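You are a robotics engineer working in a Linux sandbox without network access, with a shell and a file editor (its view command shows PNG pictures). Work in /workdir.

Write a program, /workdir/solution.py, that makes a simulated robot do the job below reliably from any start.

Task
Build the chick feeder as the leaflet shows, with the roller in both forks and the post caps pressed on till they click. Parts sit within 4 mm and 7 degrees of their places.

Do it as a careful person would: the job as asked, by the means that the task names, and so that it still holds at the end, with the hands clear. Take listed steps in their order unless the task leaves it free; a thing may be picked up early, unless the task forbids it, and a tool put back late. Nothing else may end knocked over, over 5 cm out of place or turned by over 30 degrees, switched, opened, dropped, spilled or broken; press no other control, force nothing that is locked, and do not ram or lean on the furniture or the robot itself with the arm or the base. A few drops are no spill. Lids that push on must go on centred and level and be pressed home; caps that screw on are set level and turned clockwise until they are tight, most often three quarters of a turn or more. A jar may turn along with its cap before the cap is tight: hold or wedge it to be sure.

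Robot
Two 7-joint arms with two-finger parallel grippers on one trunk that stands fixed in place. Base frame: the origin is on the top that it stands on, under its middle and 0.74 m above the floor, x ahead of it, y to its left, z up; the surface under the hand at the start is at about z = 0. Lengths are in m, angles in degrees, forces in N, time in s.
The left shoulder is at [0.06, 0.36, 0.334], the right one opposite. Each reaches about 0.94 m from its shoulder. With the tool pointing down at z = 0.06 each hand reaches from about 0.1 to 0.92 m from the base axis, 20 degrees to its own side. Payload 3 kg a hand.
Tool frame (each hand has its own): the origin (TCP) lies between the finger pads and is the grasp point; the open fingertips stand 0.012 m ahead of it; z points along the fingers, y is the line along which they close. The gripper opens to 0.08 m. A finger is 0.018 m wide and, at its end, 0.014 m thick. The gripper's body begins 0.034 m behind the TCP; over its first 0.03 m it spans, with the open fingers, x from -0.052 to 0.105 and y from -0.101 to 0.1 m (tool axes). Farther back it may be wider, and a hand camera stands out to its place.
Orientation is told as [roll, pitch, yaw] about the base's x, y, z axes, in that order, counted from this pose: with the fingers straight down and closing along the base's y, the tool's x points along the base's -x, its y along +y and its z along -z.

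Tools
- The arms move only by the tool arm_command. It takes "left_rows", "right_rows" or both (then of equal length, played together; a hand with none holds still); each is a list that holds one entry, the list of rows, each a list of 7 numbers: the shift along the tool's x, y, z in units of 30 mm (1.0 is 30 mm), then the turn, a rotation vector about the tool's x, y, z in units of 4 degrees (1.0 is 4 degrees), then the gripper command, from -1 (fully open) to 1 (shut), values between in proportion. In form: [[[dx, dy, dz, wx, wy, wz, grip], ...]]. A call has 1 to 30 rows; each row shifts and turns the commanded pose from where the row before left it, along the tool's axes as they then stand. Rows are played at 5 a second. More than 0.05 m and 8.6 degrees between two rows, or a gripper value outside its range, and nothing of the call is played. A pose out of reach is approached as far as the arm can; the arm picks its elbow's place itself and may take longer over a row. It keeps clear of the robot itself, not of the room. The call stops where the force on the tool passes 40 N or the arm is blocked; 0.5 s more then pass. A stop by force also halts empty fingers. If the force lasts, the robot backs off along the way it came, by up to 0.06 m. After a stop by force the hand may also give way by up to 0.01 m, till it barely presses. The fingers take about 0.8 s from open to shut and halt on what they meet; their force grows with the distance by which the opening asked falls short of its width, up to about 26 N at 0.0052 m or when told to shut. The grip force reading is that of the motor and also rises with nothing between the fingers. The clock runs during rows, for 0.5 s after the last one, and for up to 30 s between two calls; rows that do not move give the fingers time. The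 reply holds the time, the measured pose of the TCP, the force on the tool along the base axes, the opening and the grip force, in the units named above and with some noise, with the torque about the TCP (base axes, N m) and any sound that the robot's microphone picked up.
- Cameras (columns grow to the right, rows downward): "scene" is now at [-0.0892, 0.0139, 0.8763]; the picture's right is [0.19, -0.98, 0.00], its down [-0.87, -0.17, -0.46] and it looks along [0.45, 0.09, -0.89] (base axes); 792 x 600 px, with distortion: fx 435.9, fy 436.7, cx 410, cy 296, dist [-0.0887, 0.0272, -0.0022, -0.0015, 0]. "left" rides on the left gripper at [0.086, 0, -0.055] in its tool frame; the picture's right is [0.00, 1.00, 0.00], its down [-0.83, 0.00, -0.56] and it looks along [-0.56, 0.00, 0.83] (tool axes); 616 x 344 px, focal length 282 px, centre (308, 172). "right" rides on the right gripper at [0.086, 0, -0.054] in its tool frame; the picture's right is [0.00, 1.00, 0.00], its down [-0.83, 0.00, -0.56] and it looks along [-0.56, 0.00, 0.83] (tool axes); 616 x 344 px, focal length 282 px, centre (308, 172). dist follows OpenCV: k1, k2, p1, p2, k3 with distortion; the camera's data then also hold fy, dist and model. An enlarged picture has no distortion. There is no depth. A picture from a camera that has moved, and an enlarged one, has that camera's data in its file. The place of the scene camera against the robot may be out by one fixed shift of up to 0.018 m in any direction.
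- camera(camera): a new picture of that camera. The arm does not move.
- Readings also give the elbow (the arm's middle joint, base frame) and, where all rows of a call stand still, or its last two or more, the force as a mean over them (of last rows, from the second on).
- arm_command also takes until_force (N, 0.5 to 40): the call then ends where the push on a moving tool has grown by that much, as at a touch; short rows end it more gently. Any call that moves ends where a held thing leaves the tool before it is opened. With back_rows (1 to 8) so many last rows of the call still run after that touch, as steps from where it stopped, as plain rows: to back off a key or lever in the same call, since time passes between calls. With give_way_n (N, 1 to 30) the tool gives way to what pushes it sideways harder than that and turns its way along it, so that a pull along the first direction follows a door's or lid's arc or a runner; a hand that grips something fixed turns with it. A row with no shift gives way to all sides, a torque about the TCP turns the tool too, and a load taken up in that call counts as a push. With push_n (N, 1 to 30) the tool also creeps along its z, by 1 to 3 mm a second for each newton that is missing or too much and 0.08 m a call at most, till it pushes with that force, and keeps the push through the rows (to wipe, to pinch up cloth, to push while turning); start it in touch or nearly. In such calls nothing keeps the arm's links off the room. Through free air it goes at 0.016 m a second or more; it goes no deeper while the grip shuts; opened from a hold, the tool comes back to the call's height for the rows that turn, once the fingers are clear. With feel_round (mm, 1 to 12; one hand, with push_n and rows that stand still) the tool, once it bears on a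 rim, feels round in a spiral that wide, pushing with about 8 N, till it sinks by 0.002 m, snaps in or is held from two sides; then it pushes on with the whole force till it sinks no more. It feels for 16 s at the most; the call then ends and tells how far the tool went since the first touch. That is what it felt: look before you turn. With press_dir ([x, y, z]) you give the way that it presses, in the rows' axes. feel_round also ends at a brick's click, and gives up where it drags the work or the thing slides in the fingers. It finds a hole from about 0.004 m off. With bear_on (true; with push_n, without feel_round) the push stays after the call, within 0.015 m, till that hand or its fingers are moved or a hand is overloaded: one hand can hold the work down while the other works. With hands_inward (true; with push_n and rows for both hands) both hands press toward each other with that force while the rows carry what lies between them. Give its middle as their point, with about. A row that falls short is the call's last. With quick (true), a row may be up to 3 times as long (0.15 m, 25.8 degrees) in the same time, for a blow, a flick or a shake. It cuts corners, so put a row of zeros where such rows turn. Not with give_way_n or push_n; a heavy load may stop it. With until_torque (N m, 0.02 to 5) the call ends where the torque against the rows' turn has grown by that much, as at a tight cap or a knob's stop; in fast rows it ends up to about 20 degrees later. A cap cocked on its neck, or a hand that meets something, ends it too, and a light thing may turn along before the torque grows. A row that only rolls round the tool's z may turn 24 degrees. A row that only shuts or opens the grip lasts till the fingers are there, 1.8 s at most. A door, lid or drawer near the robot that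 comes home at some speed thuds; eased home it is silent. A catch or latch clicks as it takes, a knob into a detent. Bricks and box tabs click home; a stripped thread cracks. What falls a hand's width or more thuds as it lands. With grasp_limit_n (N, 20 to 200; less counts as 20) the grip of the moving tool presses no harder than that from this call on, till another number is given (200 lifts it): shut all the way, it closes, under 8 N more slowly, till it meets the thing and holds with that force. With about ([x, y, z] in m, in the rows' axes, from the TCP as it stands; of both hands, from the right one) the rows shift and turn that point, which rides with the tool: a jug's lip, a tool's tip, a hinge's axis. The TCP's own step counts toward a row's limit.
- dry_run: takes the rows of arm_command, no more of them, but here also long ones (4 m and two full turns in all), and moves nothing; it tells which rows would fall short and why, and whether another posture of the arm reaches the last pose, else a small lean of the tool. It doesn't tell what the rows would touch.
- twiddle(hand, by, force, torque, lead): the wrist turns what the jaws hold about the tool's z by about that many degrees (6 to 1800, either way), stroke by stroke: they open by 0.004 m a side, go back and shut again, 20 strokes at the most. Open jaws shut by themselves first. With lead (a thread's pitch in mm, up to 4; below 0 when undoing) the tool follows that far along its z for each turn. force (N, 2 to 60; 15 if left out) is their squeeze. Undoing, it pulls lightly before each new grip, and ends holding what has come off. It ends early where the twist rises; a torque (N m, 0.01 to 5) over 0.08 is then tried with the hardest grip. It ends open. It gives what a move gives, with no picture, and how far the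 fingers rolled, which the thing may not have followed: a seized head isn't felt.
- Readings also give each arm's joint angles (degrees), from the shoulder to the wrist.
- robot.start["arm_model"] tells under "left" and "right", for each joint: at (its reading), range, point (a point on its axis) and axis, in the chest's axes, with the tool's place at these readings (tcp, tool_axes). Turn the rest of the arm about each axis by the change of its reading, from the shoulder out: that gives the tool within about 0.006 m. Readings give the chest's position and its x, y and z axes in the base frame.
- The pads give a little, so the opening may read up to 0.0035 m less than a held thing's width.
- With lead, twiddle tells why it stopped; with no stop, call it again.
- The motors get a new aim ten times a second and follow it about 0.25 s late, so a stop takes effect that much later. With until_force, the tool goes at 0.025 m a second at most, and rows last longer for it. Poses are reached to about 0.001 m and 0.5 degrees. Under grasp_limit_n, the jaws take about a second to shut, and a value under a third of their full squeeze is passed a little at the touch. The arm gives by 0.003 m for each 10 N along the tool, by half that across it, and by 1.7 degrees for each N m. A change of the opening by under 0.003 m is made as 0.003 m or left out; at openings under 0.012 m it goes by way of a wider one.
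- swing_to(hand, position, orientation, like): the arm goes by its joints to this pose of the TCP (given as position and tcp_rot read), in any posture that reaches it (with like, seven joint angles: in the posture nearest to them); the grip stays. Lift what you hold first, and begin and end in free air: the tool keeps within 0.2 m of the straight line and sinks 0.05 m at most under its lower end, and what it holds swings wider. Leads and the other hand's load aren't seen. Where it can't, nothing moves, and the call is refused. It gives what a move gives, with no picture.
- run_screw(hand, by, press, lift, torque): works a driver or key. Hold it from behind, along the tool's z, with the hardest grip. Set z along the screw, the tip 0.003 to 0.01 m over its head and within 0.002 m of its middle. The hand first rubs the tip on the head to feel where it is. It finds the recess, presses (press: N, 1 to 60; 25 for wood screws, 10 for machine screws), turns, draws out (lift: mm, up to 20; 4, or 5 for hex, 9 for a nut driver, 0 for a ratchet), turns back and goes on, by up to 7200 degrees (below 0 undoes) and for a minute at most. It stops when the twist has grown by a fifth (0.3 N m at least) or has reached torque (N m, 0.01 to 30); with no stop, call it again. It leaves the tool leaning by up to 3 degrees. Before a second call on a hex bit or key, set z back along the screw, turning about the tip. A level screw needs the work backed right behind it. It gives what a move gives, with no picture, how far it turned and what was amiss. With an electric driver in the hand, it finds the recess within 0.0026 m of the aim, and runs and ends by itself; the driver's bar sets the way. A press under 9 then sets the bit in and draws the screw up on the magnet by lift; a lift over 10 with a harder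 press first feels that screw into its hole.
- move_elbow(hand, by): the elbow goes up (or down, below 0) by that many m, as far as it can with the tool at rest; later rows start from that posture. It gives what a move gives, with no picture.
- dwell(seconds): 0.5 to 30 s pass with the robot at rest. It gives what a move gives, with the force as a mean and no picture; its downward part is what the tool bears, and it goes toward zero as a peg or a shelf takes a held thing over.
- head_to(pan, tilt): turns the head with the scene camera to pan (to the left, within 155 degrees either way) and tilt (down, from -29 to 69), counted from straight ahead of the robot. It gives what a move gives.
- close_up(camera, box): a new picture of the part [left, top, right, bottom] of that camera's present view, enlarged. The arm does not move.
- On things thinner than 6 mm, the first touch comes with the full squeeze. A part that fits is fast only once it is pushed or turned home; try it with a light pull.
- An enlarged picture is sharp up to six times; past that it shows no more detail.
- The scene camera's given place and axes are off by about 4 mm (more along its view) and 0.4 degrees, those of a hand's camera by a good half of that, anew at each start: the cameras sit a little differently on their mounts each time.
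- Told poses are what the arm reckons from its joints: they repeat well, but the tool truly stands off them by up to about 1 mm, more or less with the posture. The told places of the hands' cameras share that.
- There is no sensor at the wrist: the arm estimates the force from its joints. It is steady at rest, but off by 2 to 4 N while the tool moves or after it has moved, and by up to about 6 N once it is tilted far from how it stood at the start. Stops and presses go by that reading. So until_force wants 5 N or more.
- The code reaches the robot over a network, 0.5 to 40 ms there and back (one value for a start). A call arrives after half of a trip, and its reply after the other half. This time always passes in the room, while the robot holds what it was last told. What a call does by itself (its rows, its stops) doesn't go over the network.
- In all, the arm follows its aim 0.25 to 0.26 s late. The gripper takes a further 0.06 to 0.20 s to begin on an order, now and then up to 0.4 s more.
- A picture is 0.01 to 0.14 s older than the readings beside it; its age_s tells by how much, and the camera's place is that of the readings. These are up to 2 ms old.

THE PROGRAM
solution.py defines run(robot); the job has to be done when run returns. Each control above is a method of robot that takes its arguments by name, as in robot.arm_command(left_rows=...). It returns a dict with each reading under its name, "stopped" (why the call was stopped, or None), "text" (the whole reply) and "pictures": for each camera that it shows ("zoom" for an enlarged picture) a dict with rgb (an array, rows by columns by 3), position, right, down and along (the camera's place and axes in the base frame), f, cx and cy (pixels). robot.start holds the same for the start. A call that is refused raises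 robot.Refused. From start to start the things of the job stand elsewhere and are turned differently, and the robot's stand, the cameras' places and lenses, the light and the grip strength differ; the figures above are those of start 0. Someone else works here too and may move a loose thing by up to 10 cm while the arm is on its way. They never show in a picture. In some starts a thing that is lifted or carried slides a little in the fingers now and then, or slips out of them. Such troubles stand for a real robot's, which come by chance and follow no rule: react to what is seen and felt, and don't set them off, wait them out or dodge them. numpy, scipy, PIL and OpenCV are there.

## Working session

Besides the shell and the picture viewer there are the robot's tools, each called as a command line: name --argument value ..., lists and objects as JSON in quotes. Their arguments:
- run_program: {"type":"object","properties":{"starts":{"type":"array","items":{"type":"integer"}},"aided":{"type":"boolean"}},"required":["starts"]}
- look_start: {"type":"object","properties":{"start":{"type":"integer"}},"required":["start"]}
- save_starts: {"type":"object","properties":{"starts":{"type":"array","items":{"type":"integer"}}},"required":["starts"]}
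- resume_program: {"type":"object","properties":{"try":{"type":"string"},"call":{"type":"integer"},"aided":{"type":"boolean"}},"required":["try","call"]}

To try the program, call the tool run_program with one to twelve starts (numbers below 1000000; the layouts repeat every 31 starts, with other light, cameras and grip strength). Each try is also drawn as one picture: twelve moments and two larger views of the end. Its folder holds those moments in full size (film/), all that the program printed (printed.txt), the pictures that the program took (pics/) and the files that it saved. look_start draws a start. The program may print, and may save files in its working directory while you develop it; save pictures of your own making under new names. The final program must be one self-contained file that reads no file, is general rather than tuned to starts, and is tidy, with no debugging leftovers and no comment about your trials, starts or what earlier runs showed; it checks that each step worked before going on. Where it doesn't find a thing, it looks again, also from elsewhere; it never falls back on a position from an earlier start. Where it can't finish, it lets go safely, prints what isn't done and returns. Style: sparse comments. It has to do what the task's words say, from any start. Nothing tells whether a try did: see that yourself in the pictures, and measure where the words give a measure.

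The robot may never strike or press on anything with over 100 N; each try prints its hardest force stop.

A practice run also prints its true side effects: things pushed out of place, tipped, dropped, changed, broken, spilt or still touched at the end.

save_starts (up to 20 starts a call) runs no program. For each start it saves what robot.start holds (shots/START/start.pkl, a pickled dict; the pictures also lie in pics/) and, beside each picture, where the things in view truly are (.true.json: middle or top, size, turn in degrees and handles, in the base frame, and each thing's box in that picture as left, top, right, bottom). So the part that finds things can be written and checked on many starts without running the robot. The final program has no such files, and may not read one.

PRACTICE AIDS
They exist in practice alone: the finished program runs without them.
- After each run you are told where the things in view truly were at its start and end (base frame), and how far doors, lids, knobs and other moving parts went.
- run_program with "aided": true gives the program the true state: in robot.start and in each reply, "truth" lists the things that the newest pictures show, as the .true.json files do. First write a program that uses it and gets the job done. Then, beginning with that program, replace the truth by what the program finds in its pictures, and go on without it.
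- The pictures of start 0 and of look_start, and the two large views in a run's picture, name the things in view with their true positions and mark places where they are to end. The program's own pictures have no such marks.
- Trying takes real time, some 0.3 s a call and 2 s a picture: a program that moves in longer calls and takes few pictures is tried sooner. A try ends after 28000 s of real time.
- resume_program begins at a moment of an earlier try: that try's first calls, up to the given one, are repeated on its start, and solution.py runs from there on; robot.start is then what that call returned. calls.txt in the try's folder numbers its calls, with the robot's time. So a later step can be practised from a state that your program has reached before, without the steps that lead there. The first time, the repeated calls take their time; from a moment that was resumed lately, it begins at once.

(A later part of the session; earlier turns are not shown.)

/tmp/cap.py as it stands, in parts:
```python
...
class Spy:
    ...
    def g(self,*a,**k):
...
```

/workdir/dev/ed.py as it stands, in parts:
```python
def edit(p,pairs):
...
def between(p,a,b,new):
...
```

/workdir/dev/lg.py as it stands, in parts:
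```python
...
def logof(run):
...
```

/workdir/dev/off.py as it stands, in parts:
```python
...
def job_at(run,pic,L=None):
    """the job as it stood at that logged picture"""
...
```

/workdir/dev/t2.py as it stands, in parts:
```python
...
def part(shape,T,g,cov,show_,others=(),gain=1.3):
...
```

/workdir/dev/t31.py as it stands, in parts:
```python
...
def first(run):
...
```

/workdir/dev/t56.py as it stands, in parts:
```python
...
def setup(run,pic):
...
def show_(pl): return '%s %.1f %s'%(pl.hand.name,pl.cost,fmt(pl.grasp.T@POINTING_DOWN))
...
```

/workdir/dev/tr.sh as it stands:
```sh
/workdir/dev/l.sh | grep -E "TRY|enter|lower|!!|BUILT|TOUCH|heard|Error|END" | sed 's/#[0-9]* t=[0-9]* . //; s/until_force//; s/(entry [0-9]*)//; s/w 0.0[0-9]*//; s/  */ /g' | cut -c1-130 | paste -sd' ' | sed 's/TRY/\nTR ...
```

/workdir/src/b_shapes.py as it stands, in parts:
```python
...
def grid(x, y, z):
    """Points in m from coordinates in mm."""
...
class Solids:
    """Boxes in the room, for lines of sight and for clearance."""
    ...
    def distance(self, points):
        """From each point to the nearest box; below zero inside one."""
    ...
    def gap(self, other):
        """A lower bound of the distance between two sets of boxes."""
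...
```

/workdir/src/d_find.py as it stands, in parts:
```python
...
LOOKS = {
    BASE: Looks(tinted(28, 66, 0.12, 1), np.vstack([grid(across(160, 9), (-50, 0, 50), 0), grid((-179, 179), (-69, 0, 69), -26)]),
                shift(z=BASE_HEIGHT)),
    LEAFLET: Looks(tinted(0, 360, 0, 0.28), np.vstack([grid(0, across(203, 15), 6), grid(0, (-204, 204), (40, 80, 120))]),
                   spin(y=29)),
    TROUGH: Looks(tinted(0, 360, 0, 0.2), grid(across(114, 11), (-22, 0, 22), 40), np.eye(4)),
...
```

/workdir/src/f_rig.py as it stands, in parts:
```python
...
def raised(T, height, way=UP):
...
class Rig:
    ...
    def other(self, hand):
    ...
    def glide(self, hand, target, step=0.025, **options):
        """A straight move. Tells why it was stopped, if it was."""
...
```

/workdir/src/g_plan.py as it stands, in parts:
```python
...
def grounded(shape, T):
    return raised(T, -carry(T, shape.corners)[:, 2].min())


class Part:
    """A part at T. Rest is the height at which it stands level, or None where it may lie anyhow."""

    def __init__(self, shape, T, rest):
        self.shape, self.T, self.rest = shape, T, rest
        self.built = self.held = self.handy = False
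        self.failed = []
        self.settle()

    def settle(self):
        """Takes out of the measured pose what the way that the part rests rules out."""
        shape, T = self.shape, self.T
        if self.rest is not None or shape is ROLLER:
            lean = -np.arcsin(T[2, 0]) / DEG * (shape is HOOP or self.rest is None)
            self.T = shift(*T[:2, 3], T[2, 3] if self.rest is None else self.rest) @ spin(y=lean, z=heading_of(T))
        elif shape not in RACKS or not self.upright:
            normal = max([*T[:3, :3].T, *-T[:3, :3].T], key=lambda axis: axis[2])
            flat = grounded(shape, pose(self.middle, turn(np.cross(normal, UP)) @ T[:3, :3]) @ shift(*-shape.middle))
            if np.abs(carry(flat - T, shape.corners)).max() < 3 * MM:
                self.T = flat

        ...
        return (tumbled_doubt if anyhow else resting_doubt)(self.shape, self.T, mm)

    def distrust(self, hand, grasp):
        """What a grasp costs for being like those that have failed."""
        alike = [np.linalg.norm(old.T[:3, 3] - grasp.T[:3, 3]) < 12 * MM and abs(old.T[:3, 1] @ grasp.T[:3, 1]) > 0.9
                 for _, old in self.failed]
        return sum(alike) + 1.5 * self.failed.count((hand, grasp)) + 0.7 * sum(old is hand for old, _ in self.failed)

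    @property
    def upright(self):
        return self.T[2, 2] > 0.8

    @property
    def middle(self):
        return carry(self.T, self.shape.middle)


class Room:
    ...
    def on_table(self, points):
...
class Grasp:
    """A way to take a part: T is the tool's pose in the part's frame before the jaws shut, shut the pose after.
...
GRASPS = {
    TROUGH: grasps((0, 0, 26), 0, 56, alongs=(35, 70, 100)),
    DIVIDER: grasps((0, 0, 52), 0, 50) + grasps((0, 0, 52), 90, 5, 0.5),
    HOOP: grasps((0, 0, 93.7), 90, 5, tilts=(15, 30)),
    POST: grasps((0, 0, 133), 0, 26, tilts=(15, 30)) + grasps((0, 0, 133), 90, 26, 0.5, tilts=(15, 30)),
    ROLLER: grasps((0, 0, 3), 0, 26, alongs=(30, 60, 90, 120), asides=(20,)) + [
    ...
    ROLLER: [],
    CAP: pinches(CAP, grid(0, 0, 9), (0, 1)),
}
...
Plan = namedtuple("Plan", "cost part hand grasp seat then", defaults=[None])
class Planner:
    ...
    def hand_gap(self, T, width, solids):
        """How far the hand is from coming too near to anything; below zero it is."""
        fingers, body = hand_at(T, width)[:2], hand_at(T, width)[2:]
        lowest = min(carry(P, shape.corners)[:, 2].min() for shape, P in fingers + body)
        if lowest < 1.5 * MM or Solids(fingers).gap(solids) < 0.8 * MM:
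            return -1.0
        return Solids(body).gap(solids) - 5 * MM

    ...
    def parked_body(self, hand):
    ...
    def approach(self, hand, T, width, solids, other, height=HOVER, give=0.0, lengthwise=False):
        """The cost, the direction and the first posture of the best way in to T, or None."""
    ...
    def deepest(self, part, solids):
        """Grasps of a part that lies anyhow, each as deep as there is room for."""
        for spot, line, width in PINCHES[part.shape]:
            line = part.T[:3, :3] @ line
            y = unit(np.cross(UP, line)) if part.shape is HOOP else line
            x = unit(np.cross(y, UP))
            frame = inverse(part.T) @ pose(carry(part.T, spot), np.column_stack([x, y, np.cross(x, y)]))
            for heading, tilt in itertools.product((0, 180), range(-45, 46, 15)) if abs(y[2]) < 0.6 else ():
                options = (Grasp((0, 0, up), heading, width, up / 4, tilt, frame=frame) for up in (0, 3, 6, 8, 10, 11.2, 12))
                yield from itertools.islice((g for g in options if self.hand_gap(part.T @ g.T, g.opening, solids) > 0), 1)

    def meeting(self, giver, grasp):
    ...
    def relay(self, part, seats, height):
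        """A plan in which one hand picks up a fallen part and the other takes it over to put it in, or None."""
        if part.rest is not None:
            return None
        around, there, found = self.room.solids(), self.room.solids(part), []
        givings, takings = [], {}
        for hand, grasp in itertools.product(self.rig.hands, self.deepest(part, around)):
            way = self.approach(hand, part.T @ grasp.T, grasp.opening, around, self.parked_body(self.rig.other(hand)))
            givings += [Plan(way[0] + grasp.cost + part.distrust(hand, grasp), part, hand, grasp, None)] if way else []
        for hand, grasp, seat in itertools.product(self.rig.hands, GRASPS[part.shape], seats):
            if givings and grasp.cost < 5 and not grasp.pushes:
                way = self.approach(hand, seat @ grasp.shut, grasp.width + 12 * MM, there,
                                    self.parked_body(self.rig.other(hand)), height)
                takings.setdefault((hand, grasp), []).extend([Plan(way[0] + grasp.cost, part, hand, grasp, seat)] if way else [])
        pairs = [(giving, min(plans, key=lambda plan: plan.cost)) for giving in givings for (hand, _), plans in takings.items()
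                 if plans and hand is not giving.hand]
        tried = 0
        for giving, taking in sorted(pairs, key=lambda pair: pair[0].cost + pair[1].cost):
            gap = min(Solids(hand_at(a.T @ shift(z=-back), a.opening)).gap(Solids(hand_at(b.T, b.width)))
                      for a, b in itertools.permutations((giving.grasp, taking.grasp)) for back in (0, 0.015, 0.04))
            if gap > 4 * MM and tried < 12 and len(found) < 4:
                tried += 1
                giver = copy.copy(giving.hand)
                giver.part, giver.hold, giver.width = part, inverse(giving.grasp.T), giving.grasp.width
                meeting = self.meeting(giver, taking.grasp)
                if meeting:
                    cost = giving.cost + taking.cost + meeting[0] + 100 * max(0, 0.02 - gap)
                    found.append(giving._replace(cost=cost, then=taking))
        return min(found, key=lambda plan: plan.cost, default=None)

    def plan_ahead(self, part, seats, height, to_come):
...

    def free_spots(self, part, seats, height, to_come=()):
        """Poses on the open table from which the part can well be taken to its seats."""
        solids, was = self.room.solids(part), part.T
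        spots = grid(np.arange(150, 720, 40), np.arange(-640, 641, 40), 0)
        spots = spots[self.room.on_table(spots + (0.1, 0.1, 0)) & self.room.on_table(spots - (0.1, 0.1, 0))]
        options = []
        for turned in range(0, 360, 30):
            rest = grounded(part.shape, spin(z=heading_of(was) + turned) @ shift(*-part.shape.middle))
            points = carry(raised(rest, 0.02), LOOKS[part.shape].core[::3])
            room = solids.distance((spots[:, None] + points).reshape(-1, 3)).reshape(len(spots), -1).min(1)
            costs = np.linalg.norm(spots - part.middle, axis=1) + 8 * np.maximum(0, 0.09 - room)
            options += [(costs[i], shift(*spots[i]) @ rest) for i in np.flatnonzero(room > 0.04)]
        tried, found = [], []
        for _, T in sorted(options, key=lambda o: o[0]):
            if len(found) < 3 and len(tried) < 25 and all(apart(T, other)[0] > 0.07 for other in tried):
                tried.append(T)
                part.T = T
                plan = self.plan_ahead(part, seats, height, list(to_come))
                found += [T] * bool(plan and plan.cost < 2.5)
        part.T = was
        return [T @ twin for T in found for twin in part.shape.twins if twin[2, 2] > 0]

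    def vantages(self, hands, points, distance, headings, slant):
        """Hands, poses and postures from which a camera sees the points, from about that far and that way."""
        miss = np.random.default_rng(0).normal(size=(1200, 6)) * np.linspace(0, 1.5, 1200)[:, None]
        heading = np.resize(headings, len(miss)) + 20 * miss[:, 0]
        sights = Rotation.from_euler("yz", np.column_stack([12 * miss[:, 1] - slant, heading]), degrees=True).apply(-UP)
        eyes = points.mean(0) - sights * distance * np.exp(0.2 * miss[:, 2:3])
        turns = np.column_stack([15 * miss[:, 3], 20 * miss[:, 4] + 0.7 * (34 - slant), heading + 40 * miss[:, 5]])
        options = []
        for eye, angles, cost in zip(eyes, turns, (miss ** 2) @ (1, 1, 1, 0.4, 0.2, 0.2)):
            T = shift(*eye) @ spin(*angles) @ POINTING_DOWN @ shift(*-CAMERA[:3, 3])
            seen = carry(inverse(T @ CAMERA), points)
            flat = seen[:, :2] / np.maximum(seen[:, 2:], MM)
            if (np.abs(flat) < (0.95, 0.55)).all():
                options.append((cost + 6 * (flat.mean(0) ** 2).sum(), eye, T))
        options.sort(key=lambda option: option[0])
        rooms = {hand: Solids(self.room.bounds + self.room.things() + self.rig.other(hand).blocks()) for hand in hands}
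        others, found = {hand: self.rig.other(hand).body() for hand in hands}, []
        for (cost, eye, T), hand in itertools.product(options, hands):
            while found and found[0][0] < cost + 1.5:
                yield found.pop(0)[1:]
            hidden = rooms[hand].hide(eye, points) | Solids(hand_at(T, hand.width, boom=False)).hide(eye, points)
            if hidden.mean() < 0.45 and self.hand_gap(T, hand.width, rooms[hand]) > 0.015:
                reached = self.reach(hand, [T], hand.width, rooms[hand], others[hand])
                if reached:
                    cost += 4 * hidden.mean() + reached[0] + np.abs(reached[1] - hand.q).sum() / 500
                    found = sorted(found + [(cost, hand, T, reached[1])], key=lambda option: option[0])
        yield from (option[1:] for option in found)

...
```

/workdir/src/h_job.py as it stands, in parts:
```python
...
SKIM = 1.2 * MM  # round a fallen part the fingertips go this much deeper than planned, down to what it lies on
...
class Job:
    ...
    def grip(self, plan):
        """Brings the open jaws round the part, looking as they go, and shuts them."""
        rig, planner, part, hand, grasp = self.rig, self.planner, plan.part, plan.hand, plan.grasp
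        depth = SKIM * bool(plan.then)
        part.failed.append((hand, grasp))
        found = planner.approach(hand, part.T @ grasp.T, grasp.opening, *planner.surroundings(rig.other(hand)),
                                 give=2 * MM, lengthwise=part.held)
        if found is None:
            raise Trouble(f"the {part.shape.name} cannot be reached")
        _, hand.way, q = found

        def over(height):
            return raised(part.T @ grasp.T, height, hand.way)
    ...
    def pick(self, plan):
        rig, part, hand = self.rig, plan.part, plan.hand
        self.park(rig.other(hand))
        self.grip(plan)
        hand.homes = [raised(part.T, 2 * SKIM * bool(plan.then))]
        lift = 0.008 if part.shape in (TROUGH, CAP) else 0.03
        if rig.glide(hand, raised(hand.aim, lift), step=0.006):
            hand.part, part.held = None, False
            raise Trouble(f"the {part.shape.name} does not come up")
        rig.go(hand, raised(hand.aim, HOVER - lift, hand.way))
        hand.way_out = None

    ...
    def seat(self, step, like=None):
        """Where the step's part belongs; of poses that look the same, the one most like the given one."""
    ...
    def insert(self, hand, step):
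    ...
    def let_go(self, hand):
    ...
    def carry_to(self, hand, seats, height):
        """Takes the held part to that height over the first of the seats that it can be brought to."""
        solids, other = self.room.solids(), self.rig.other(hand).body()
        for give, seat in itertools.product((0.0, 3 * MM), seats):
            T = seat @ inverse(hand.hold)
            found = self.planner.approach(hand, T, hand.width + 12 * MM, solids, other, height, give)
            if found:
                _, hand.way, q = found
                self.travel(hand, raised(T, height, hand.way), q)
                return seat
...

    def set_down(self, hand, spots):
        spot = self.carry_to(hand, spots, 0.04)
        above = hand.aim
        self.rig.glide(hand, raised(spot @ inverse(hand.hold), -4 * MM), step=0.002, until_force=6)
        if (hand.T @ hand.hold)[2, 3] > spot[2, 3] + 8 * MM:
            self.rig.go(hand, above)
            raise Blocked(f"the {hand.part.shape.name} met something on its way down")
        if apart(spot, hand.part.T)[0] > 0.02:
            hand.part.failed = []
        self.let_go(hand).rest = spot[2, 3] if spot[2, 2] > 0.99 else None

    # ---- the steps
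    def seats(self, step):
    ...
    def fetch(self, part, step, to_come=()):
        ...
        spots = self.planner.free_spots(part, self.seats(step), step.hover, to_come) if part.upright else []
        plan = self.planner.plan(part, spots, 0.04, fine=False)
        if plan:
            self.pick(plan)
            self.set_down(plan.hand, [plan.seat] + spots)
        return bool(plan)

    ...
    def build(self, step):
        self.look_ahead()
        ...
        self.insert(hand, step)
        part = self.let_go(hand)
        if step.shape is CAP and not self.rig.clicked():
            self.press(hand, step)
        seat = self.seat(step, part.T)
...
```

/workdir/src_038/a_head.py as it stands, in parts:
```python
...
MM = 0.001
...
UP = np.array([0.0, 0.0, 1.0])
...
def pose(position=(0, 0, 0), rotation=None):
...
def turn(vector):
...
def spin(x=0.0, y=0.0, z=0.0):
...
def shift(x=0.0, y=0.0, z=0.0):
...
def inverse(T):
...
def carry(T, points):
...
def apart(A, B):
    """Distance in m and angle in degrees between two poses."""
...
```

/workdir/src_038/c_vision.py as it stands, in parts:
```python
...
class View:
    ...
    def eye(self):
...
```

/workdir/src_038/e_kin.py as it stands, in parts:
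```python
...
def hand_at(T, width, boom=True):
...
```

```bash
cd /workdir/runs; for d in 02[4-9]_* 03[0-4]_* 038_*; do [ -f $d/log.txt ] && grep -B1 -H "Dropped" $d/log.txt | grep -v "^--" | cut -c1-170 | sed 's/log.txt//' ; done | head -60; cat ../src/d_find.py
```

```text
027_start3/-  #405 t=463 arm_c r {} [169.3 181.7 51.2] F [1.5, -1.9, -0.1] w 0.0 stopped in row 5 (right hand): the held thing left the tool; the commanded pose is
027_start3/:  !! Dropped the roller slipped out of the fingers
027_start7/-  #302 t=340 arm_c l {} [376.0 530.1 172.0] F [-0.3, -0.7, 0.0] w 0.0 stopped in row 1 (left hand): the held thing left the tool; the commanded pose is
027_start7/:  !! Dropped the post slipped out of the fingers
032_start25/-  #368 t=462 arm_c l {} [374.2 504.3 222.3] F [0.5, -0.6, -1.3] w 0.0 stopped in row 3 (left hand): the held thing left the tool; the commanded pose i
032_start25/:  !! Dropped the post slipped out of the fingers
033_start82/-  #409 t=520 arm_c r {} [375.1 404.4 167.1] F [2.2, 0.5, -1.8] w 0.0 stopped in row 5 (right hand): the held thing left the tool; the commanded pose i
033_start82/:  !! Dropped the post slipped out of the fingers
034_start70/-  #79 t=141 swing r {} [276.0 86.5 129.8] F [-0.9, -1.3, 0.6] w 0.0135 stopped (right hand): the held thing left the tool; the commanded pose is now t
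034_start70/:  !! Dropped the trough slipped out of the fingers
034_start75/-  #313 t=439 arm_c l {} [374.6 105.4 165.8] F [2.3, -1.2, -0.4] w 0.0 stopped in row 5 (left hand): the held thing left the tool; the commanded pose i
034_start75/:  !! Dropped the post slipped out of the fingers
034_start78/-  #48 t=124 swing l {} [319.7 -64.9 149.0] F [-1.9, 0.8, 1.6] w 0.0022 stopped (left hand): the held thing left the tool; the commanded pose is now th
034_start78/:  !! Dropped the trough slipped out of the fingers
038_start100/-  #444 t=514 arm_c l {} [198.2 -212.9 102.1] F [-0.8, -0.2, 2.1] w 0.0 stopped in row 4 (left hand): the held thing left the tool; the commanded pose
038_start100/:  !! Dropped the cap slipped out of the fingers
038_start101/-  #156 t=216 swing r {} [392.3 -24.2 174.8] F [0.8, 0.4, 0.1] w 0.0 stopped (right hand): the held thing left the tool; the commanded pose is now the
038_start101/:  !! Dropped the hoop slipped out of the fingers
038_start110/-  #332 t=400 arm_c r {} [373.9 306.0 165.8] F [-1.1, 0.6, -1.4] w 0.0 stopped in row 5 (right hand): the held thing left the tool; the commanded pose
038_start110/:  !! Dropped the post slipped out of the fingers


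# ---------------------------------------------------------------- finding things by colour

def across(half, count):
    return np.linspace(-half, half, count)


def tinted(hue_from, hue_to, least, most):
    """A test for a range of hues and saturations."""
    def test(rgb):
        hue, saturation, value = cv2.split(cv2.cvtColor(rgb, cv2.COLOR_RGB2HSV))
        return ((hue - hue_from) % 360 <= hue_to - hue_from) & (saturation >= least) & (saturation <= most) & (value > 12)
    return test


def green_wire(rgb):
    green = 1 - (rgb[..., ::2].max(2) + 2) / (rgb[..., 1] + 2)
    wire = green > np.clip(0.2 + cv2.morphologyEx(green, cv2.MORPH_OPEN, np.ones((13, 13))), 0.06, 0.42)
    return cv2.dilate(cv2.erode(np.uint8(wire), np.ones((3, 3))), np.ones((5, 5)))


class Looks:
    """A thing's tint, points of it that show the tint, and its usual pose but for a turn and a level shift."""

    def __init__(self, tint, core, rest):
        self.tint, self.rest = tint, rest
        self.core = core[np.argsort(np.linalg.norm(core - np.median(core, axis=0), axis=1))]


TABLE_TINT = tinted(140, 205, 0.18, 0.9)
FIXTURE_TINT = tinted(15, 60, 0.4, 1)
LYING_POST_TINT = tinted(15, 31, 0.4, 1)  # its upper side mirrors the light
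RACK_DEPTH = Shape("racks", [box(2000, 2000, (0, 19))])
LOOKS = {
    BASE: Looks(tinted(28, 66, 0.12, 1), np.vstack([grid(across(160, 9), (-50, 0, 50), 0), grid((-179, 179), (-69, 0, 69), -26)]),
                shift(z=BASE_HEIGHT)),
    LEAFLET: Looks(tinted(0, 360, 0, 0.28), np.vstack([grid(0, across(203, 15), 6), grid(0, (-204, 204), (40, 80, 120))]),
                   spin(y=29)),
    TROUGH: Looks(tinted(0, 360, 0, 0.2), grid(across(114, 11), (-22, 0, 22), 40), np.eye(4)),
    DIVIDER: Looks(tinted(43, 64, 0.5, 1), grid(0, across(22, 5), (17, 30, 43, 55)), shift(z=4 * MM)),
    HOOP: Looks(green_wire, np.vstack([along(a, b, 9 * MM) for a, b, _ in HOOP.rods])[2:-2], shift(z=3.7 * MM)),
    POST: Looks(tinted(15, 41, 0.72, 1), grid((-10, 10), (-10, 10), (26, 50, 75, 100, 122, 142)), shift(z=3 * MM)),
    ROLLER: Looks(tinted(38, 62, 0.14, 0.85), grid(across(124, 11), (-7, 0, 7), 3), shift(z=15 * MM)),
    CAP: Looks(tinted(-20, 19, 0.55, 1), grid(across(14, 3), across(14, 3), (3, 16)), np.eye(4)),
}


def resting_doubt(shape, T, mm):
    """The covariance of a resting thing's pose whose place is known to that many mm. A hoop leans in its holes."""
    radius = np.hypot(*np.ptp(carry(T, shape.corners), axis=0)[:2]) / 2 / MM
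    degrees = (0.3, 2.5 if shape is HOOP else 0.3, min(mm / radius / DEG, 8.0))
    return spread((mm, mm, 1.5 if shape is ROLLER else 0.5), degrees, spin(z=heading_of(T)))


def tumbled_doubt(shape, T, mm):
    """The same for a thing that lies anyhow."""
    arm = lever(T[:3, 3] - carry(T, shape.middle))
    return arm @ spread(mm, np.minimum(np.min(mm) * MM / shape.radii / DEG, 8), T) @ arm.T


def halo(shape):
    """Pairs of points round a resting shape, of which one at least lies outside its outline in any picture."""
    if shape is LEAFLET:
        return np.vstack([grid(-12, across(200, 7), 0), grid((0, 25, 50), (-225, 225), 0)])[:, None]
    points = carry(LOOKS[shape].rest, np.vstack([shape.corners, LOOKS[shape].core]))
    low, high = points.min(0), points.max(0)
    ring = np.array([xy for xy in itertools.product(across(1, 5), repeat=2) if np.abs(xy).max() == 1])
    ring = (low + high)[:2] / 2 + ring * ((high - low)[:2] / 2 + np.clip(np.max(high - low) / 25, 7 * MM, 15 * MM))
    return np.array([[(x, y, z) for z in (low[2], high[2])] for x, y in ring])


def guesses(shape, view, marks, allowed):
    """Poses at which the shape would cover its tint in the picture, the best first."""
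    rest = LOOKS[shape].rest
    core, around = carry(rest, LOOKS[shape].core), halo(shape)
    size = np.linalg.norm(np.ptp(core[:, :2], axis=0))
    step = np.clip(size / 50, 2 * MM, 6 * MM)
    spots = view.at_height(np.argwhere(marks > 0)[:, ::-1], core[0, 2])
    cells = np.unique(np.rint(spots[allowed(spots)] / step) @ (1, 1j, 0))
    spots = np.column_stack([cells.real, cells.imag, np.zeros(len(cells))]) * step
    found, marks = [], cv2.GaussianBlur(marks.astype(np.float32), (0, 0), 1.0)
    for yaw in np.arange(0, 360, np.clip(3 * step / size / DEG, 3, 10)):
        T = spin(z=yaw) @ shift(*-core[0, :2])
        points = carry(T, core)
        near = spots[view.read(marks, spots[:, None] + points[::4]).mean(1) > 0.1]
        score = view.read(marks, near[:, None] + points).mean(1)
        score -= (view.read(marks, near[:, None, None] + carry(T, around)).min(2) > 0).mean(1)
        T = T @ rest
        found += [(score[i], near[i], T) for i in np.flatnonzero(score > 0.25)]
    found.sort(key=lambda entry: -entry[0])
    spots, left = np.array([spot for _, spot, _ in found]), np.ones(len(found), bool)
    while left.any():
        score, spot, T = found[left.argmax()]
        near = left & (np.linalg.norm(spots - spot, axis=1) < max(0.022, size / 5))
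        spot = np.mean([found[i][1] for i in np.flatnonzero(near) if found[i][2] is T and found[i][0] > score - 0.02], axis=0)
        left &= ~near
        if allowed(carry(shift(*spot) @ T, shape.corners)).mean() > 0.7:
            yield shift(*spot) @ T


def tinge(shape, T, view, marks):
    """The share of the thing that shows its tint, of what can be seen of it."""
    seen = view.read(marks, carry(T, LOOKS[shape].core))
    return (seen > 0).sum() / max((seen != 0).sum(), 0.3 * len(seen))


def find(shape, view, allowed, others=(), most=1):
    """Fits of the things of that shape that the picture shows resting as usual where allowed, the best first."""
    marks, fits = view.marks(LOOKS[shape].tint), []
    cover = list(others) + [(RACK_DEPTH, np.eye(4))] * (shape in (DIVIDER, HOOP, POST))
    doubt = 3 + np.hypot(*np.ptp(carry(LOOKS[shape].rest, shape.corners), axis=0)[:2]) / MM / 60
    for T in itertools.islice(guesses(shape, view, marks, allowed), 2 * most + 1):
        for yaw in range(0, 180, 30) if shape is POST else (0,):
            cov = resting_doubt(shape, T, doubt) + spread((0, 0, 9 if shape is BASE else 1.4), 0)
            fit = Fit(shape, T @ spin(z=yaw), cov, [view], cover, tries=int(30 * doubt))
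            fit.tinge = tinge(shape, fit.T, view, marks)
            fits.append(fit)
    found, taken = [], [(other, T) for other, T in others if other in LOOKS]
    for fit in sorted(fits, key=lambda f: -f.support * f.tinge):
        middle, body, alike = carry(fit.T, shape.middle), Solids([(shape, fit.T)]), [t for t in taken if t[0] is shape]
        twice = body.gap(Solids(alike)) < 0 or any(np.linalg.norm(carry(T, shape.middle) - middle) < 0.022 for _, T in alike)
        if fit.tinge > 0.7 and fit.support > 0.38 and not twice and body.gap(Solids(taken)) > -6 * MM:
            found.append(fit)
            taken.append((shape, fit.T))
    return found[:most]


def fresh_marks(shape, view, others):
    """The marks of a shape's tint, but 0 where a known thing could hide it or has that tint itself."""
    marks = view.marks(LOOKS[shape].tint)
    if shape is POST:
        marks = np.maximum(marks, view.marks(LYING_POST_TINT))
    fresh = marks.astype(np.float32)
    for thing in others:
        covered = view.covered([thing])
        fresh[covered & ((marks < 0) | (marks[covered].sum() > 0))] = 0
    return cv2.GaussianBlur(fresh, (0, 0), 2 * MM * view.f / view.eye[2])


def tumbled(shape, views, places, others, hint):
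    """The pose, however turned, at one of the places, in which the thing best suits the marks of its tint, and how well."""
    def votes(points):
        return np.mean([view.read(image, points) for view, image in zip(views, marks)], axis=0)

    marks, noise, count = [fresh_marks(shape, view, others) for view in views], np.random.default_rng(0), 3000
    core = np.vstack([along(a, b, 9 * MM) for a, b, _ in HOOP.rods]) if shape is HOOP else LOOKS[shape].core
    centre = np.where(np.ptp(core, axis=0) > 0, shape.middle, core[0])
    core = (2 * core - core.min(0) - core.max(0)) / np.maximum(np.ptp(core, axis=0), MM)
    points = np.vstack([core * (shape.half - 3 * MM), core[np.abs(core).max(1) > 0.99] * (shape.half + 5 * MM)])
    weights = np.where(np.arange(len(points)) < len(core), 1, -0.5) / len(core)
    turns = Rotation.from_quat(noise.normal(size=(count, 4))).as_matrix()
    middles = np.resize(places[np.argsort(-votes(places))[:150]], (count, 3))
    middles -= (turns @ points[noise.integers(len(core), size=count), :, None])[..., 0]
    middles[0], turns[0] = carry(hint, centre), hint[:3, :3]
    for stride in np.geomspace(0.02, 0.001, 16):
        scores = votes(middles[:, None] + points @ turns.transpose(0, 2, 1)) @ weights
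        best = np.resize(np.argsort(-scores)[:100], count)
        change = noise.normal(size=(count, 6)) * np.linspace(0, stride, count)[:, None]
        middles, turns = middles[best] + change[:, :3], turns[best] @ turn(change[:, 3:] / shape.radii)
    if shape is TROUGH and turns[0, 2, 2] < 0:
        turns[0] = turns[0] * (1, -1, -1)
    return pose(middles[0], turns[0]) @ shift(*-centre), votes(middles[0] + points[:len(core)] @ turns[0].T).mean()


def rolled_over(shape, T):
    """Poses that give much the same outline as T."""
    spindle, _, thin = np.eye(3)[np.argsort(-shape.half)]
    return [T @ pose(shape.middle, turn(spindle * roll * DEG) @ turn(thin * np.pi * (roll >= 180))) @ shift(*-shape.middle)
            for roll in range(0, 360, 30)]


def find_fallen(shape, views, starts, others):
    """The best fit of a thing that lies anyhow, from pictures taken on several sides, or None."""
    alike = Solids([thing for thing in others if thing[0] is shape])
    fits = [Fit(shape, T, tumbled_doubt(shape, T, 4 + 4 * np.eye(3)[shape.half.argmax()]), views, others) for T in starts]
    fits = [fit for fit in fits if Solids([(shape, fit.T)]).gap(alike) > -6 * MM]
    return max(fits, key=lambda fit: (fit.support - 0.2) * fit.extent * (4 + fit.T[2, 2]), default=None)


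def colour_balance(view, base):
    """Gains that give the base's top the hue 48 and the table the hue 168."""
    points = carry(base, grid(across(160, 21), (-52, 52), 0))
    points = points[view.shows(view.project(points)[0]) & ~Solids(view.blockers).hide(view.eye, points)]
    wood = np.median(view.read(view.rgb, points), axis=0)
    table = view.rgb[view.marks(TABLE_TINT) > 0].mean(0)
    red, blue = np.linalg.solve([wood[::2] * (0.8, 0.2), table[::2] * (-0.2, 1)], [wood[1], 0.8 * table[1]])
    return np.clip([red, 1, blue], 0.7, 1.4)


def table_top(view):
    """The least and the greatest x and y of the table."""
    painted = cv2.morphologyEx(np.uint8(view.marks(TABLE_TINT) > 0), cv2.MORPH_OPEN, np.ones((9, 9)))
    _, labels, stats, _ = cv2.connectedComponentsWithStats(painted)
    large = 1 + np.flatnonzero(stats[1:, cv2.CC_STAT_AREA] > 0.03 * stats[1:, cv2.CC_STAT_AREA].max())
    spots = view.at_height(np.argwhere(np.isin(labels, large))[::7, ::-1], 0.0)[:, :2]
    return spots.min(0), spots.max(0)


def fixtures(view, things, allowed):
    """Low boxes over the brown blocks on the table that are none of the known things."""
    view = copy.copy(view)
    view.blockers = view.blockers + things
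    marks = view.marks(FIXTURE_TINT)
    brown = np.uint8(marks > 0) & cv2.erode(np.uint8(marks != 0), np.ones((5, 5)))
    count, labels = cv2.connectedComponents(cv2.morphologyEx(brown, cv2.MORPH_OPEN, np.ones((5, 5))))
    found = []
    for label in range(1, count):
        spots = view.at_height(np.argwhere(labels == label)[:, ::-1], 0.015)
        (x, y), (length, width), angle = cv2.minAreaRect(np.float32(spots[:, :2] / MM))
        if allowed(spots).all() and length * width > 60 and len(spots) > 60:
            found.append((Shape("fixture", [box(length / 2 + 2, width / 2 + 2, (0, 19))]), shift(x * MM, y * MM) @ spin(z=angle)))
    return found
```

```bash
cd /workdir; cp -r src src_040; cat dev/ed.py; cat > /tmp/e1.py <<'E'
import sys; sys.path.insert(0,'/workdir/dev')
from ed import *
edit('src/g_plan.py',[
('''class Part:
    """A part at T.''','''def laid(shape, T, top):
    """The thing at T, turned the shortest way until that axis of it points up, and put on the table."""
    tip = Rotation.align_vectors([UP], [T[:3, :3] @ top])[0].as_matrix()
    return grounded(shape, pose(carry(T, shape.middle), tip @ T[:3, :3]) @ shift(*-shape.middle))


def lowest(placed):
    return min(carry(T, shape.corners)[:, 2].min() for shape, T in placed)


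def off_table(T, width):
    """The tool's pose, raised as far as the hand needs to be clear of the table."""
    return raised(T, max(0.0, 2 * MM - lowest(hand_at(T, width))))


class Part:
    """A part at T.'''),
('''    return raised(T, -carry(T, shape.corners)[:, 2].min())''','''    return raised(T, -lowest([(shape, T)]))'''),
('''            normal = max([*T[:3, :3].T, *-T[:3, :3].T], key=lambda axis: axis[2])
            flat = grounded(shape, pose(self.middle, turn(np.cross(normal, UP)) @ T[:3, :3]) @ shift(*-shape.middle))
''','''            flat = laid(shape, T, self.top)
'''),
('''    @property
    def middle(self):
        return carry(self.T, self.shape.middle)
''','''    @property
    def top(self):
        return max([*np.eye(3), *-np.eye(3)], key=lambda axis: self.T[2, :3] @ axis)

    @property
    def middle(self):
        return carry(self.T, self.shape.middle)
'''),
('''        lowest = min(carry(P, shape.corners)[:, 2].min() for shape, P in fingers + body)
        if lowest < 1.5 * MM or''','''        if lowest(fingers + body) < 1.5 * MM or'''),
('''            for heading, tilt in itertools.product((0, 180), range(-45, 46, 15)) if abs(y[2]) < 0.6 else ():
                options = (Grasp((0, 0, up), heading, width, up / 4, tilt, frame=frame) for up in (0, 3, 6, 8, 10, 11.2, 12))
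                yield from itertools.islice((g for g in options if self.hand_gap(part.T @ g.T, g.opening, solids) > 0), 1)
''','''            askews = (0, -25, 25) if abs(y[2]) < 0.1 and width > 20 else (0,) * int(abs(y[2]) < 0.6)
            for heading, tilt, askew in itertools.product((0, 180), range(-45, 46, 15), askews):
                options = (Grasp((0, 0, up), heading, width, up / 4, tilt, askew=askew, frame=frame)
                           for up in (0, 3, 6, 8, 10, 11.2, 12))
                yield from itertools.islice((g for g in options if self.hand_gap(part.T @ g.T, g.opening, solids) > 0), 1)

    def pickups(self, part):
        """Plans for picking up a fallen part anyhow, the best first."""
        around, found = self.room.solids(), []
        for hand, grasp in itertools.product(self.rig.hands, self.deepest(part, around)):
            way = self.approach(hand, part.T @ grasp.T, grasp.opening, around, self.parked_body(self.rig.other(hand)))
            found += [Plan(way[0] + grasp.cost + part.distrust(hand, grasp), part, hand, grasp, None)] if way else []
        return sorted(found, key=lambda plan: plan.cost)
'''),
('''        around, there, found = self.room.solids(), self.room.solids(part), []
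        givings, takings = [], {}
        for hand, grasp in itertools.product(self.rig.hands, self.deepest(part, around)):
            way = self.approach(hand, part.T @ grasp.T, grasp.opening, around, self.parked_body(self.rig.other(hand)))
            givings += [Plan(way[0] + grasp.cost + part.distrust(hand, grasp), part, hand, grasp, None)] if way else []
''','''        there, givings, takings, found = self.room.solids(part), self.pickups(part), {}, []
'''),
('''            gap = min(Solids(hand_at(a.T @ shift(z=-back), a.opening)).gap(Solids(hand_at(b.T, b.width)))''',
 '''            gap = min(Solids(hand_at(a.shut @ shift(z=-back), a.width + 18 * MM)).gap(Solids(hand_at(b.shut, b.width)))'''),
('''inverse(giving.grasp.T), giving.grasp.width''','''inverse(giving.grasp.shut), giving.grasp.width'''),
])
between('src/g_plan.py','    def free_spots(','    def vantages(','''    def open_spots(self, part, rest):
        """The part's pose rest, shifted and turned to places on the open table, the nearest first."""
        solids, options, given = self.room.solids(part), [], []
        spots = grid(np.arange(150, 720, 40), np.arange(-640, 641, 40), 0)
        spots = spots[self.room.on_table(spots + (0.1, 0.1, 0)) & self.room.on_table(spots - (0.1, 0.1, 0))]
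        for turned in range(0, 360, 30):
            T = spin(z=turned) @ shift(*-carry(rest, part.shape.middle)[:2]) @ rest
            points = carry(raised(T, 0.02), LOOKS[part.shape].core[::3])
            room = solids.distance((spots[:, None] + points).reshape(-1, 3)).reshape(len(spots), -1).min(1)
            costs = np.linalg.norm(spots - part.middle, axis=1) + 8 * np.maximum(0, 0.09 - room)
            options += [(costs[i], shift(*spots[i]) @ T) for i in np.flatnonzero(room > 0.04)]
        for _, T in sorted(options, key=lambda option: option[0]):
            if all(apart(T, other)[0] > 0.07 for other in given):
                given.append(T)
                yield T

    def free_spots(self, part, seats, height, to_come=()):
        """Poses on the open table from which the part can well be taken to its seats."""
        was, found = part.T, []
        for part.T in list(itertools.islice(self.open_spots(part, laid(part.shape, was, UP)), 25)):
            plan = len(found) < 3 and self.plan_ahead(part, seats, height, list(to_come))
            found += [part.T] * bool(plan and plan.cost < 2.5)
        part.T = was
        return [T @ twin for T in found for twin in part.shape.twins if twin[2, 2] > 0]

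    def rescue(self, part):
        """A plan that takes a fallen part to the open table and lays it there, the right way up if it can stand so."""
        shape, there, pickups = part.shape, self.room.solids(part), self.pickups(part)
        flat = [side * axis for axis, half in zip(np.eye(3), shape.half) for side in (1, -1) if half < 2 * shape.half.min()]
        for top in sorted(flat, key=lambda axis: -2 * axis[2] - part.T[2, :3] @ axis):
            fitting = [plan for plan in pickups if top @ plan.grasp.shut[:3, 2] < -0.45 and abs(top @ plan.grasp.shut[:3, 1]) < 0.3]
            spots = list(itertools.islice(self.open_spots(part, laid(shape, part.T, top)), 6))
            for spot, plan, turned in itertools.product(spots, fitting[:4], range(0, 360, 60)):
                spot = pose(carry(spot, shape.middle)) @ spin(z=turned) @ pose(-carry(spot, shape.middle)) @ spot
                T, width = spot @ plan.grasp.shut, plan.grasp.width + 12 * MM
                way = apart(T, off_table(T, width))[0] < 0.015 and self.approach(
                    plan.hand, off_table(T, width), width, there, self.parked_body(self.rig.other(plan.hand)), 0.04)
                if way and way[0] < 2 and Solids([(shape, spot)]).gap(there) > 0.04:
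                    return plan._replace(seat=spot)
        return None

''')
edit('src/h_job.py',[
('''        depth = SKIM * bool(plan.then)
''','''        depth = SKIM * (grasp not in GRASPS[part.shape])
'''),
('''        hand.homes = [raised(part.T, 2 * SKIM * bool(plan.then))]
''','''        hand.homes = [part.T]
'''),
('''            T = seat @ inverse(hand.hold)
            found =''','''            T = off_table(seat @ inverse(hand.hold), hand.width + 12 * MM)
            found ='''),
('''        above = hand.aim
        self.rig.glide(hand, raised(spot @ inverse(hand.hold), -4 * MM), step=0.002, until_force=6)
        if (hand.T @ hand.hold)[2, 3] > spot[2, 3] + 8 * MM:
''','''        above, down = hand.aim, raised(hand.aim, -0.04, hand.way)
        self.rig.glide(hand, raised(down, -4 * MM), step=0.002, until_force=6)
        if hand.T[2, 3] > down[2, 3] + 8 * MM:
'''),
('''        self.let_go(hand).rest = spot[2, 3] if spot[2, 2] > 0.99 else None
''','''        part = self.let_go(hand)
        part.T[2, 3], part.rest = spot[2, 3], spot[2, 3] if spot[2, 2] > 0.99 else None
'''),
('''        plan = self.planner.plan(part, spots, 0.04, fine=False)
        if plan:
''','''        plan = self.planner.plan(part, spots, 0.04, fine=False)
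        if not plan and part.rest is None:
            plan, spots = self.planner.rescue(part), []
        if plan:
'''),
])
E
python3 /tmp/e1.py; cd dev; cat > t58.py <<'E'
from t56 import *
for a in sys.argv[1:]:
    run,pic=a.split(':'); j,part,step,L=setup(run,int(pic)); P=j.planner; t=time.time()
    print(a,part.shape.name,fmt(part.T),len(P.pickups(part)),'%.1fs'%(time.time()-t))
    for k in range(3):
        t=time.time(); pl=P.plan(part,j.seats(step),step.hover) or P.relay(part,j.seats(step),step.hover)
        if pl: print('   plan',show_(pl),pl.then and show_(pl.then),'%.1fs'%(time.time()-t)); break
        t1=time.time(); pl=P.rescue(part)
        print('   rescue',pl and show_(pl),pl and fmt(pl.seat),'%.1fs %.1fs'%(t1-t,time.time()-t1))
        if not pl: break
        part.T=pl.seat
E
python3 t58.py 039_start105:38 039_start108:83 039_start108:165 039_start104:46 039_start104:71 039_start108:51 039_start108:86
```

```text
def edit(p,pairs):
    p='/workdir/'+p; s=open(p).read()
    for a,b in pairs:
        assert s.count(a)==1,(p,s.count(a),a)
        s=s.replace(a,b)
    open(p,'w').write(s)
def between(p,a,b,new):
    p='/workdir/'+p; s=open(p).read(); i=s.index(a); j=s.index(b,i) if b else len(s)
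    open(p,'w').write(s[:i]+new+s[j:])
039_start105:38 divider [ 298.1 -124.5    2. ] [   1.9  -56.9 -108.1] 12 0.8s
   rescue right 1.9 [ 1.61  0.   49.05] [  0.   -41.91 180.  ] [181.91  52.15   2.5 ] [-106.2  -90.     0. ] 2.3s 1.1s
   plan right 4.6 [11.2  0.  20. ] [180. -90.   0.] left 0.0 [ 0.  0. 52.] [  0.  -0. 180.] 24.5s
039_start108:83 hoop [ 525.8  -167.5     2.42] [ 94.3 -90.    0. ] 13 0.4s
   rescue right 2.8 [11.2 10.6 92.7] [-90.   0. -90.] [ 682.49 -439.68    2.42] [124.3 -90.    0. ] 1.4s 0.9s
   plan right 3.7 [11.2  41.   14.28] [180. -90.   0.] left 0.1 [ 0.   0.  93.7] [  0.  -0. -90.] 8.2s
039_start108:165 cap [ 514.2 -406.9   17. ] [ 90.    0.  157.6] 7 0.4s
   rescue right 2.9 [0. 0. 9.] [ 90. -65. 180.] [ 635.49 -527.13   17.  ] [  90.     0.  -142.4] 3.5s 0.7s
   rescue right 0.3 [-0.  0.  9.] [-90.  90.   0.] [ 635.49 -527.13   17.  ] [  90.     0.  -142.4] 4.8s 1.5s
   rescue right 0.3 [0. 0. 9.] [-90.  90.   0.] [ 635.49 -527.13   17.  ] [  90.     0.  -142.4] 5.1s 1.3s
039_start104:46 divider [570.5 -83.7   4.2] [ -19.    71.2 -123.3] 0 0.2s
   rescue None None 0.2s 0.9s
039_start104:71 hoop [ 630.  -102.3    7.1] [-108.5  -86.8 -170.6] 0 0.2s
   rescue None None 0.2s 0.7s
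039_start108:51 divider [ 285.7 -318.6    2.5] [-95.7  90.    0. ] 0 0.3s
   rescue None None 0.3s 0.8s
039_start108:86 divider [ 280.1 -260.     2.5] [84.7 90.   0. ] 14 1.0s
   rescue left 5.1 [-11.2  -0.   48. ] [ 90. -65. -90.] [ 187.32 -171.12    2.5 ] [84.7 90.   0. ] 2.5s 1.3s
   plan left 3.8 [-11.2   0.   10. ] [  0. -90.   0.] right 0.0 [ 0.  0. 52.] [ 0. -0.  0.] 22.3s<sys>:0: UserWarning: Gimbal lock detected. Setting third angle to zero since it is not possible to uniquely determine all angles.
/workdir/dev/t58.py:7: UserWarning: Gimbal lock detected. Setting third angle to zero since it is not possible to uniquely determine all angles.
  if pl: print('   plan',show_(pl),pl.then and show_(pl.then),'%.1fs'%(time.time()-t)); break
/workdir/dev/t58.py:9: UserWarning: Gimbal lock detected. Setting third angle to zero since it is not possible to uniquely determine all angles.
  print('   rescue',pl and show_(pl),pl and fmt(pl.seat),'%.1fs %.1fs'%(t1-t,time.time()-t1))
```

```bash
cd /workdir; cat > /tmp/e1.py <<'E'
import sys; sys.path.insert(0,'/workdir/dev')
from ed import *
between('src/g_plan.py','    def rescue(','    def vantages(','''    def rescue(self, part):
        """A plan that takes a fallen part to the open table and lays it there, the right way up if it can stand so."""
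        shape, there, pickups = part.shape, self.room.solids(part), self.pickups(part)
        flat = [side * axis for axis, half in zip(np.eye(3), shape.half) for side in (1, -1) if half < 2 * shape.half.min()]
        for top in sorted(flat, key=lambda axis: -2 * axis[2] - part.T[2, :3] @ axis):
            rest = laid(shape, part.T, top)
            drops = [(-lowest(hand_at(rest @ plan.grasp.shut, plan.grasp.opening)) / MM, plan) for plan in pickups]
            fitting = sorted((pair for pair in drops if pair[0] < 10), key=lambda pair: max(pair[0], 0) / 3 + pair[1].cost)
            spots = list(itertools.islice(self.open_spots(part, rest), 6))
            for spot, (_, plan), turned in itertools.product(spots, fitting[:6], range(0, 360, 45)):
                spot = pose(carry(spot, shape.middle)) @ spin(z=turned) @ pose(-carry(spot, shape.middle)) @ spot
                width, other = plan.grasp.width + 12 * MM, self.parked_body(self.rig.other(plan.hand))
                way = self.approach(plan.hand, off_table(spot @ plan.grasp.shut, width), width, there, other, 0.04)
                if way and way[0] < 2 and Solids([(shape, spot)]).gap(there) > 0.04:
                    return plan._replace(seat=spot)
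        return None

''')
edit('src/g_plan.py',[
('''        for giving, taking in sorted(pairs, key=lambda pair: pair[0].cost + pair[1].cost):
''','''        for giving, taking in sorted(pairs, key=lambda pair: pair[0].cost + pair[1].cost):
            if tried == 12 or len(found) == 4:
                break
'''),
('''            if gap > 4 * MM and tried < 12 and len(found) < 4:''','''            if gap > 4 * MM:'''),
])
E
python3 /tmp/e1.py; cd dev; cat > t59.py <<'E'
from t56 import *
import warnings; warnings.simplefilter('ignore')
from multiprocessing import Pool
def case(a):
    run,pic,name,top,seed=a; out=[]
    L=logof(run); j=job_at(run,pic,L); sh=SH[name]; rng=np.random.default_rng(seed)
    for h in j.rig.hands: h.T,h.q=h.park; h.part=None
    step=next(s for s in j.steps if s.shape is sh and not s.part); P=j.planner
    j.room.parts=[p for p in j.room.parts if p.built or p.shape is not sh]
    for s in j.steps[:j.steps.index(step)]:
        if not s.part:
            p=next(p for p in j.room.parts if p.shape is s.shape and not p.built); p.T=j.seat(s); p.built=True; p.held=False; s.part=p
    step=[s for s in j.steps if s.shape is sh][0]
    while True:
        T=shift(rng.uniform(.15,.6),j.room.base[1,3]+rng.uniform(-.4,.3))@spin(z=rng.uniform(0,360))@laid(sh,spin(x=1),np.array(top,float))
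        if Solids([(sh,T)]).gap(j.room.solids())>0.002 and j.room.on_table(carry(T,sh.corners)).all(): break
    part=Part(sh,T,None); j.room.parts.append(part); t=time.time()
    s='%s %s gap %.0f pickups %d:'%(name,top,Solids([(sh,T)]).gap(j.room.solids(part))*1000,len(P.pickups(part)))
    for k in range(4):
        pl=P.plan(part,j.seats(step),step.hover) or P.relay(part,j.seats(step),step.hover)
        if pl: s+=' %s %.1f'%('RELAY' if pl.then else 'PLAN',pl.cost); break
        pl=P.rescue(part); s+=' rescue %s'%(pl and np.round(pl.seat[2,:3]))
        if not pl: break
        part.T=pl.seat; part.rest=0 if part.T[2,2]>.99 else None
    return s+' %.0fs'%(time.time()-t)
C=[('039_start105',20,n,t,i*7+k) for i,(n,t) in enumerate([('trough',(0,1,0)),('trough',(0,0,-1)),('cap',(0,1,0)),('cap',(0,0,-1)),('divider',(1,0,0)),('hoop',(1,0,0)),('post',(1,0,0)),('post',(0,1,0))]) for k in range(4)]
C=[(r,12 if n=='trough' else p,n,t,s) for r,p,n,t,s in C if len(sys.argv)<2 or n in sys.argv[1:]]
with Pool(os.cpu_count()) as p:
    for s in p.imap(case,C): print(s)
E
nproc; export OMP_NUM_THREADS=1 OPENBLAS_NUM_THREADS=1; sed -i '1i import os' t59.py; time python3 t59.py
```

```text
2
trough (0, 1, 0) gap 15 pickups 154: RELAY 4.9 14s
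trough (0, 1, 0) gap 25 pickups 37: RELAY 4.9 11s
trough (0, 1, 0) gap 3 pickups 121: RELAY 5.0 15s
trough (0, 1, 0) gap 9 pickups 89: RELAY 4.2 13s
trough (0, 0, -1) gap 4 pickups 106: RELAY 4.3 12s
trough (0, 0, -1) gap 9 pickups 59: RELAY 2.4 10s
trough (0, 0, -1) gap 5 pickups 78: RELAY 2.4 11s
trough (0, 0, -1) gap 4 pickups 2: RELAY 5.6 8s
cap (0, 1, 0) gap 50 pickups 28: rescue [-0.  1.  0.] rescue [-0.  1.  0.] rescue [-0.  1.  0.] rescue [-0.  1.  0.] 30s
cap (0, 1, 0) gap 60 pickups 42: rescue [-0.  1.  0.] rescue [-0.  1.  0.] rescue [-0.  1.  0.] rescue [-0.  1.  0.] 37s
cap (0, 1, 0) gap 60 pickups 19: rescue [-0.  1.  0.] rescue [-0.  1.  0.] rescue [-0.  1.  0.] rescue [-0.  1.  0.] 23s
cap (0, 1, 0) gap 60 pickups 45: rescue [0. 1. 0.] rescue [0. 1. 0.] rescue [0. 1. 0.] rescue [0. 1. 0.] 34s
cap (0, 0, -1) gap 60 pickups 104: RELAY 4.0 19s
cap (0, 0, -1) gap 51 pickups 28: RELAY 5.1 9s
cap (0, 0, -1) gap 60 pickups 91: RELAY 4.0 13s
cap (0, 0, -1) gap 12 pickups 14: RELAY 5.2 7s
divider (1, 0, 0) gap 10 pickups 117: RELAY 6.6 11s
divider (1, 0, 0) gap 28 pickups 179: RELAY 5.6 15s
divider (1, 0, 0) gap 12 pickups 91: RELAY 3.7 16s
divider (1, 0, 0) gap 5 pickups 12: RELAY 9.1 6s
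hoop (1, 0, 0) gap 6 pickups 22: RELAY 3.5 6s
hoop (1, 0, 0) gap 4 pickups 34: RELAY 3.7 6s
hoop (1, 0, 0) gap 13 pickups 111: RELAY 3.7 10s
hoop (1, 0, 0) gap 49 pickups 112: RELAY 4.0 10s
post (1, 0, 0) gap 29 pickups 75: RELAY 3.2 13s
post (1, 0, 0) gap 26 pickups 195: RELAY 1.5 14s
post (1, 0, 0) gap 60 pickups 97: RELAY 1.4 10s
post (1, 0, 0) gap 31 pickups 175: RELAY 1.5 17s
post (0, 1, 0) gap 23 pickups 191: RELAY 2.2 20s
post (0, 1, 0) gap 52 pickups 180: RELAY 2.8 15s
post (0, 1, 0) gap 24 pickups 255: RELAY 1.5 23s
post (0, 1, 0) gap 48 pickups 156: RELAY 1.4 20s
real	4m1.503s
user	7m46.424s
sys	0m7.468s
```

```bash
cd /workdir; sed -i 's/itertools.product((0, 180), range(-45, 46, 15), askews)/itertools.product((0, 180), range(-60, 61, 15), askews)/; s/CAP: pinches(CAP, grid(0, 0, 9), (0, 1)),/CAP: pinches(CAP, grid(0, 0, (7, 13)), (0, 1)),/' src/g_plan.py; cd dev; export OMP_NUM_THREADS=1 OPENBLAS_NUM_THREADS=1; time python3 t59.py cap
```

```text
cap (0, 1, 0) gap 50 pickups 64: rescue [-0. -0.  1.] PLAN 0.7 12s
cap (0, 1, 0) gap 60 pickups 86: rescue [0. 0. 1.] PLAN 0.7 15s
cap (0, 1, 0) gap 60 pickups 46: RELAY 13.3 10s
cap (0, 1, 0) gap 60 pickups 97: RELAY 24.9 16s
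cap (0, 0, -1) gap 60 pickups 205: RELAY 3.2 21s
cap (0, 0, -1) gap 51 pickups 54: RELAY 4.4 9s
cap (0, 0, -1) gap 60 pickups 183: RELAY 3.2 19s
cap (0, 0, -1) gap 12 pickups 27: RELAY 4.5 8s
real	0m59.468s
user	1m47.504s
sys	0m1.720s
```

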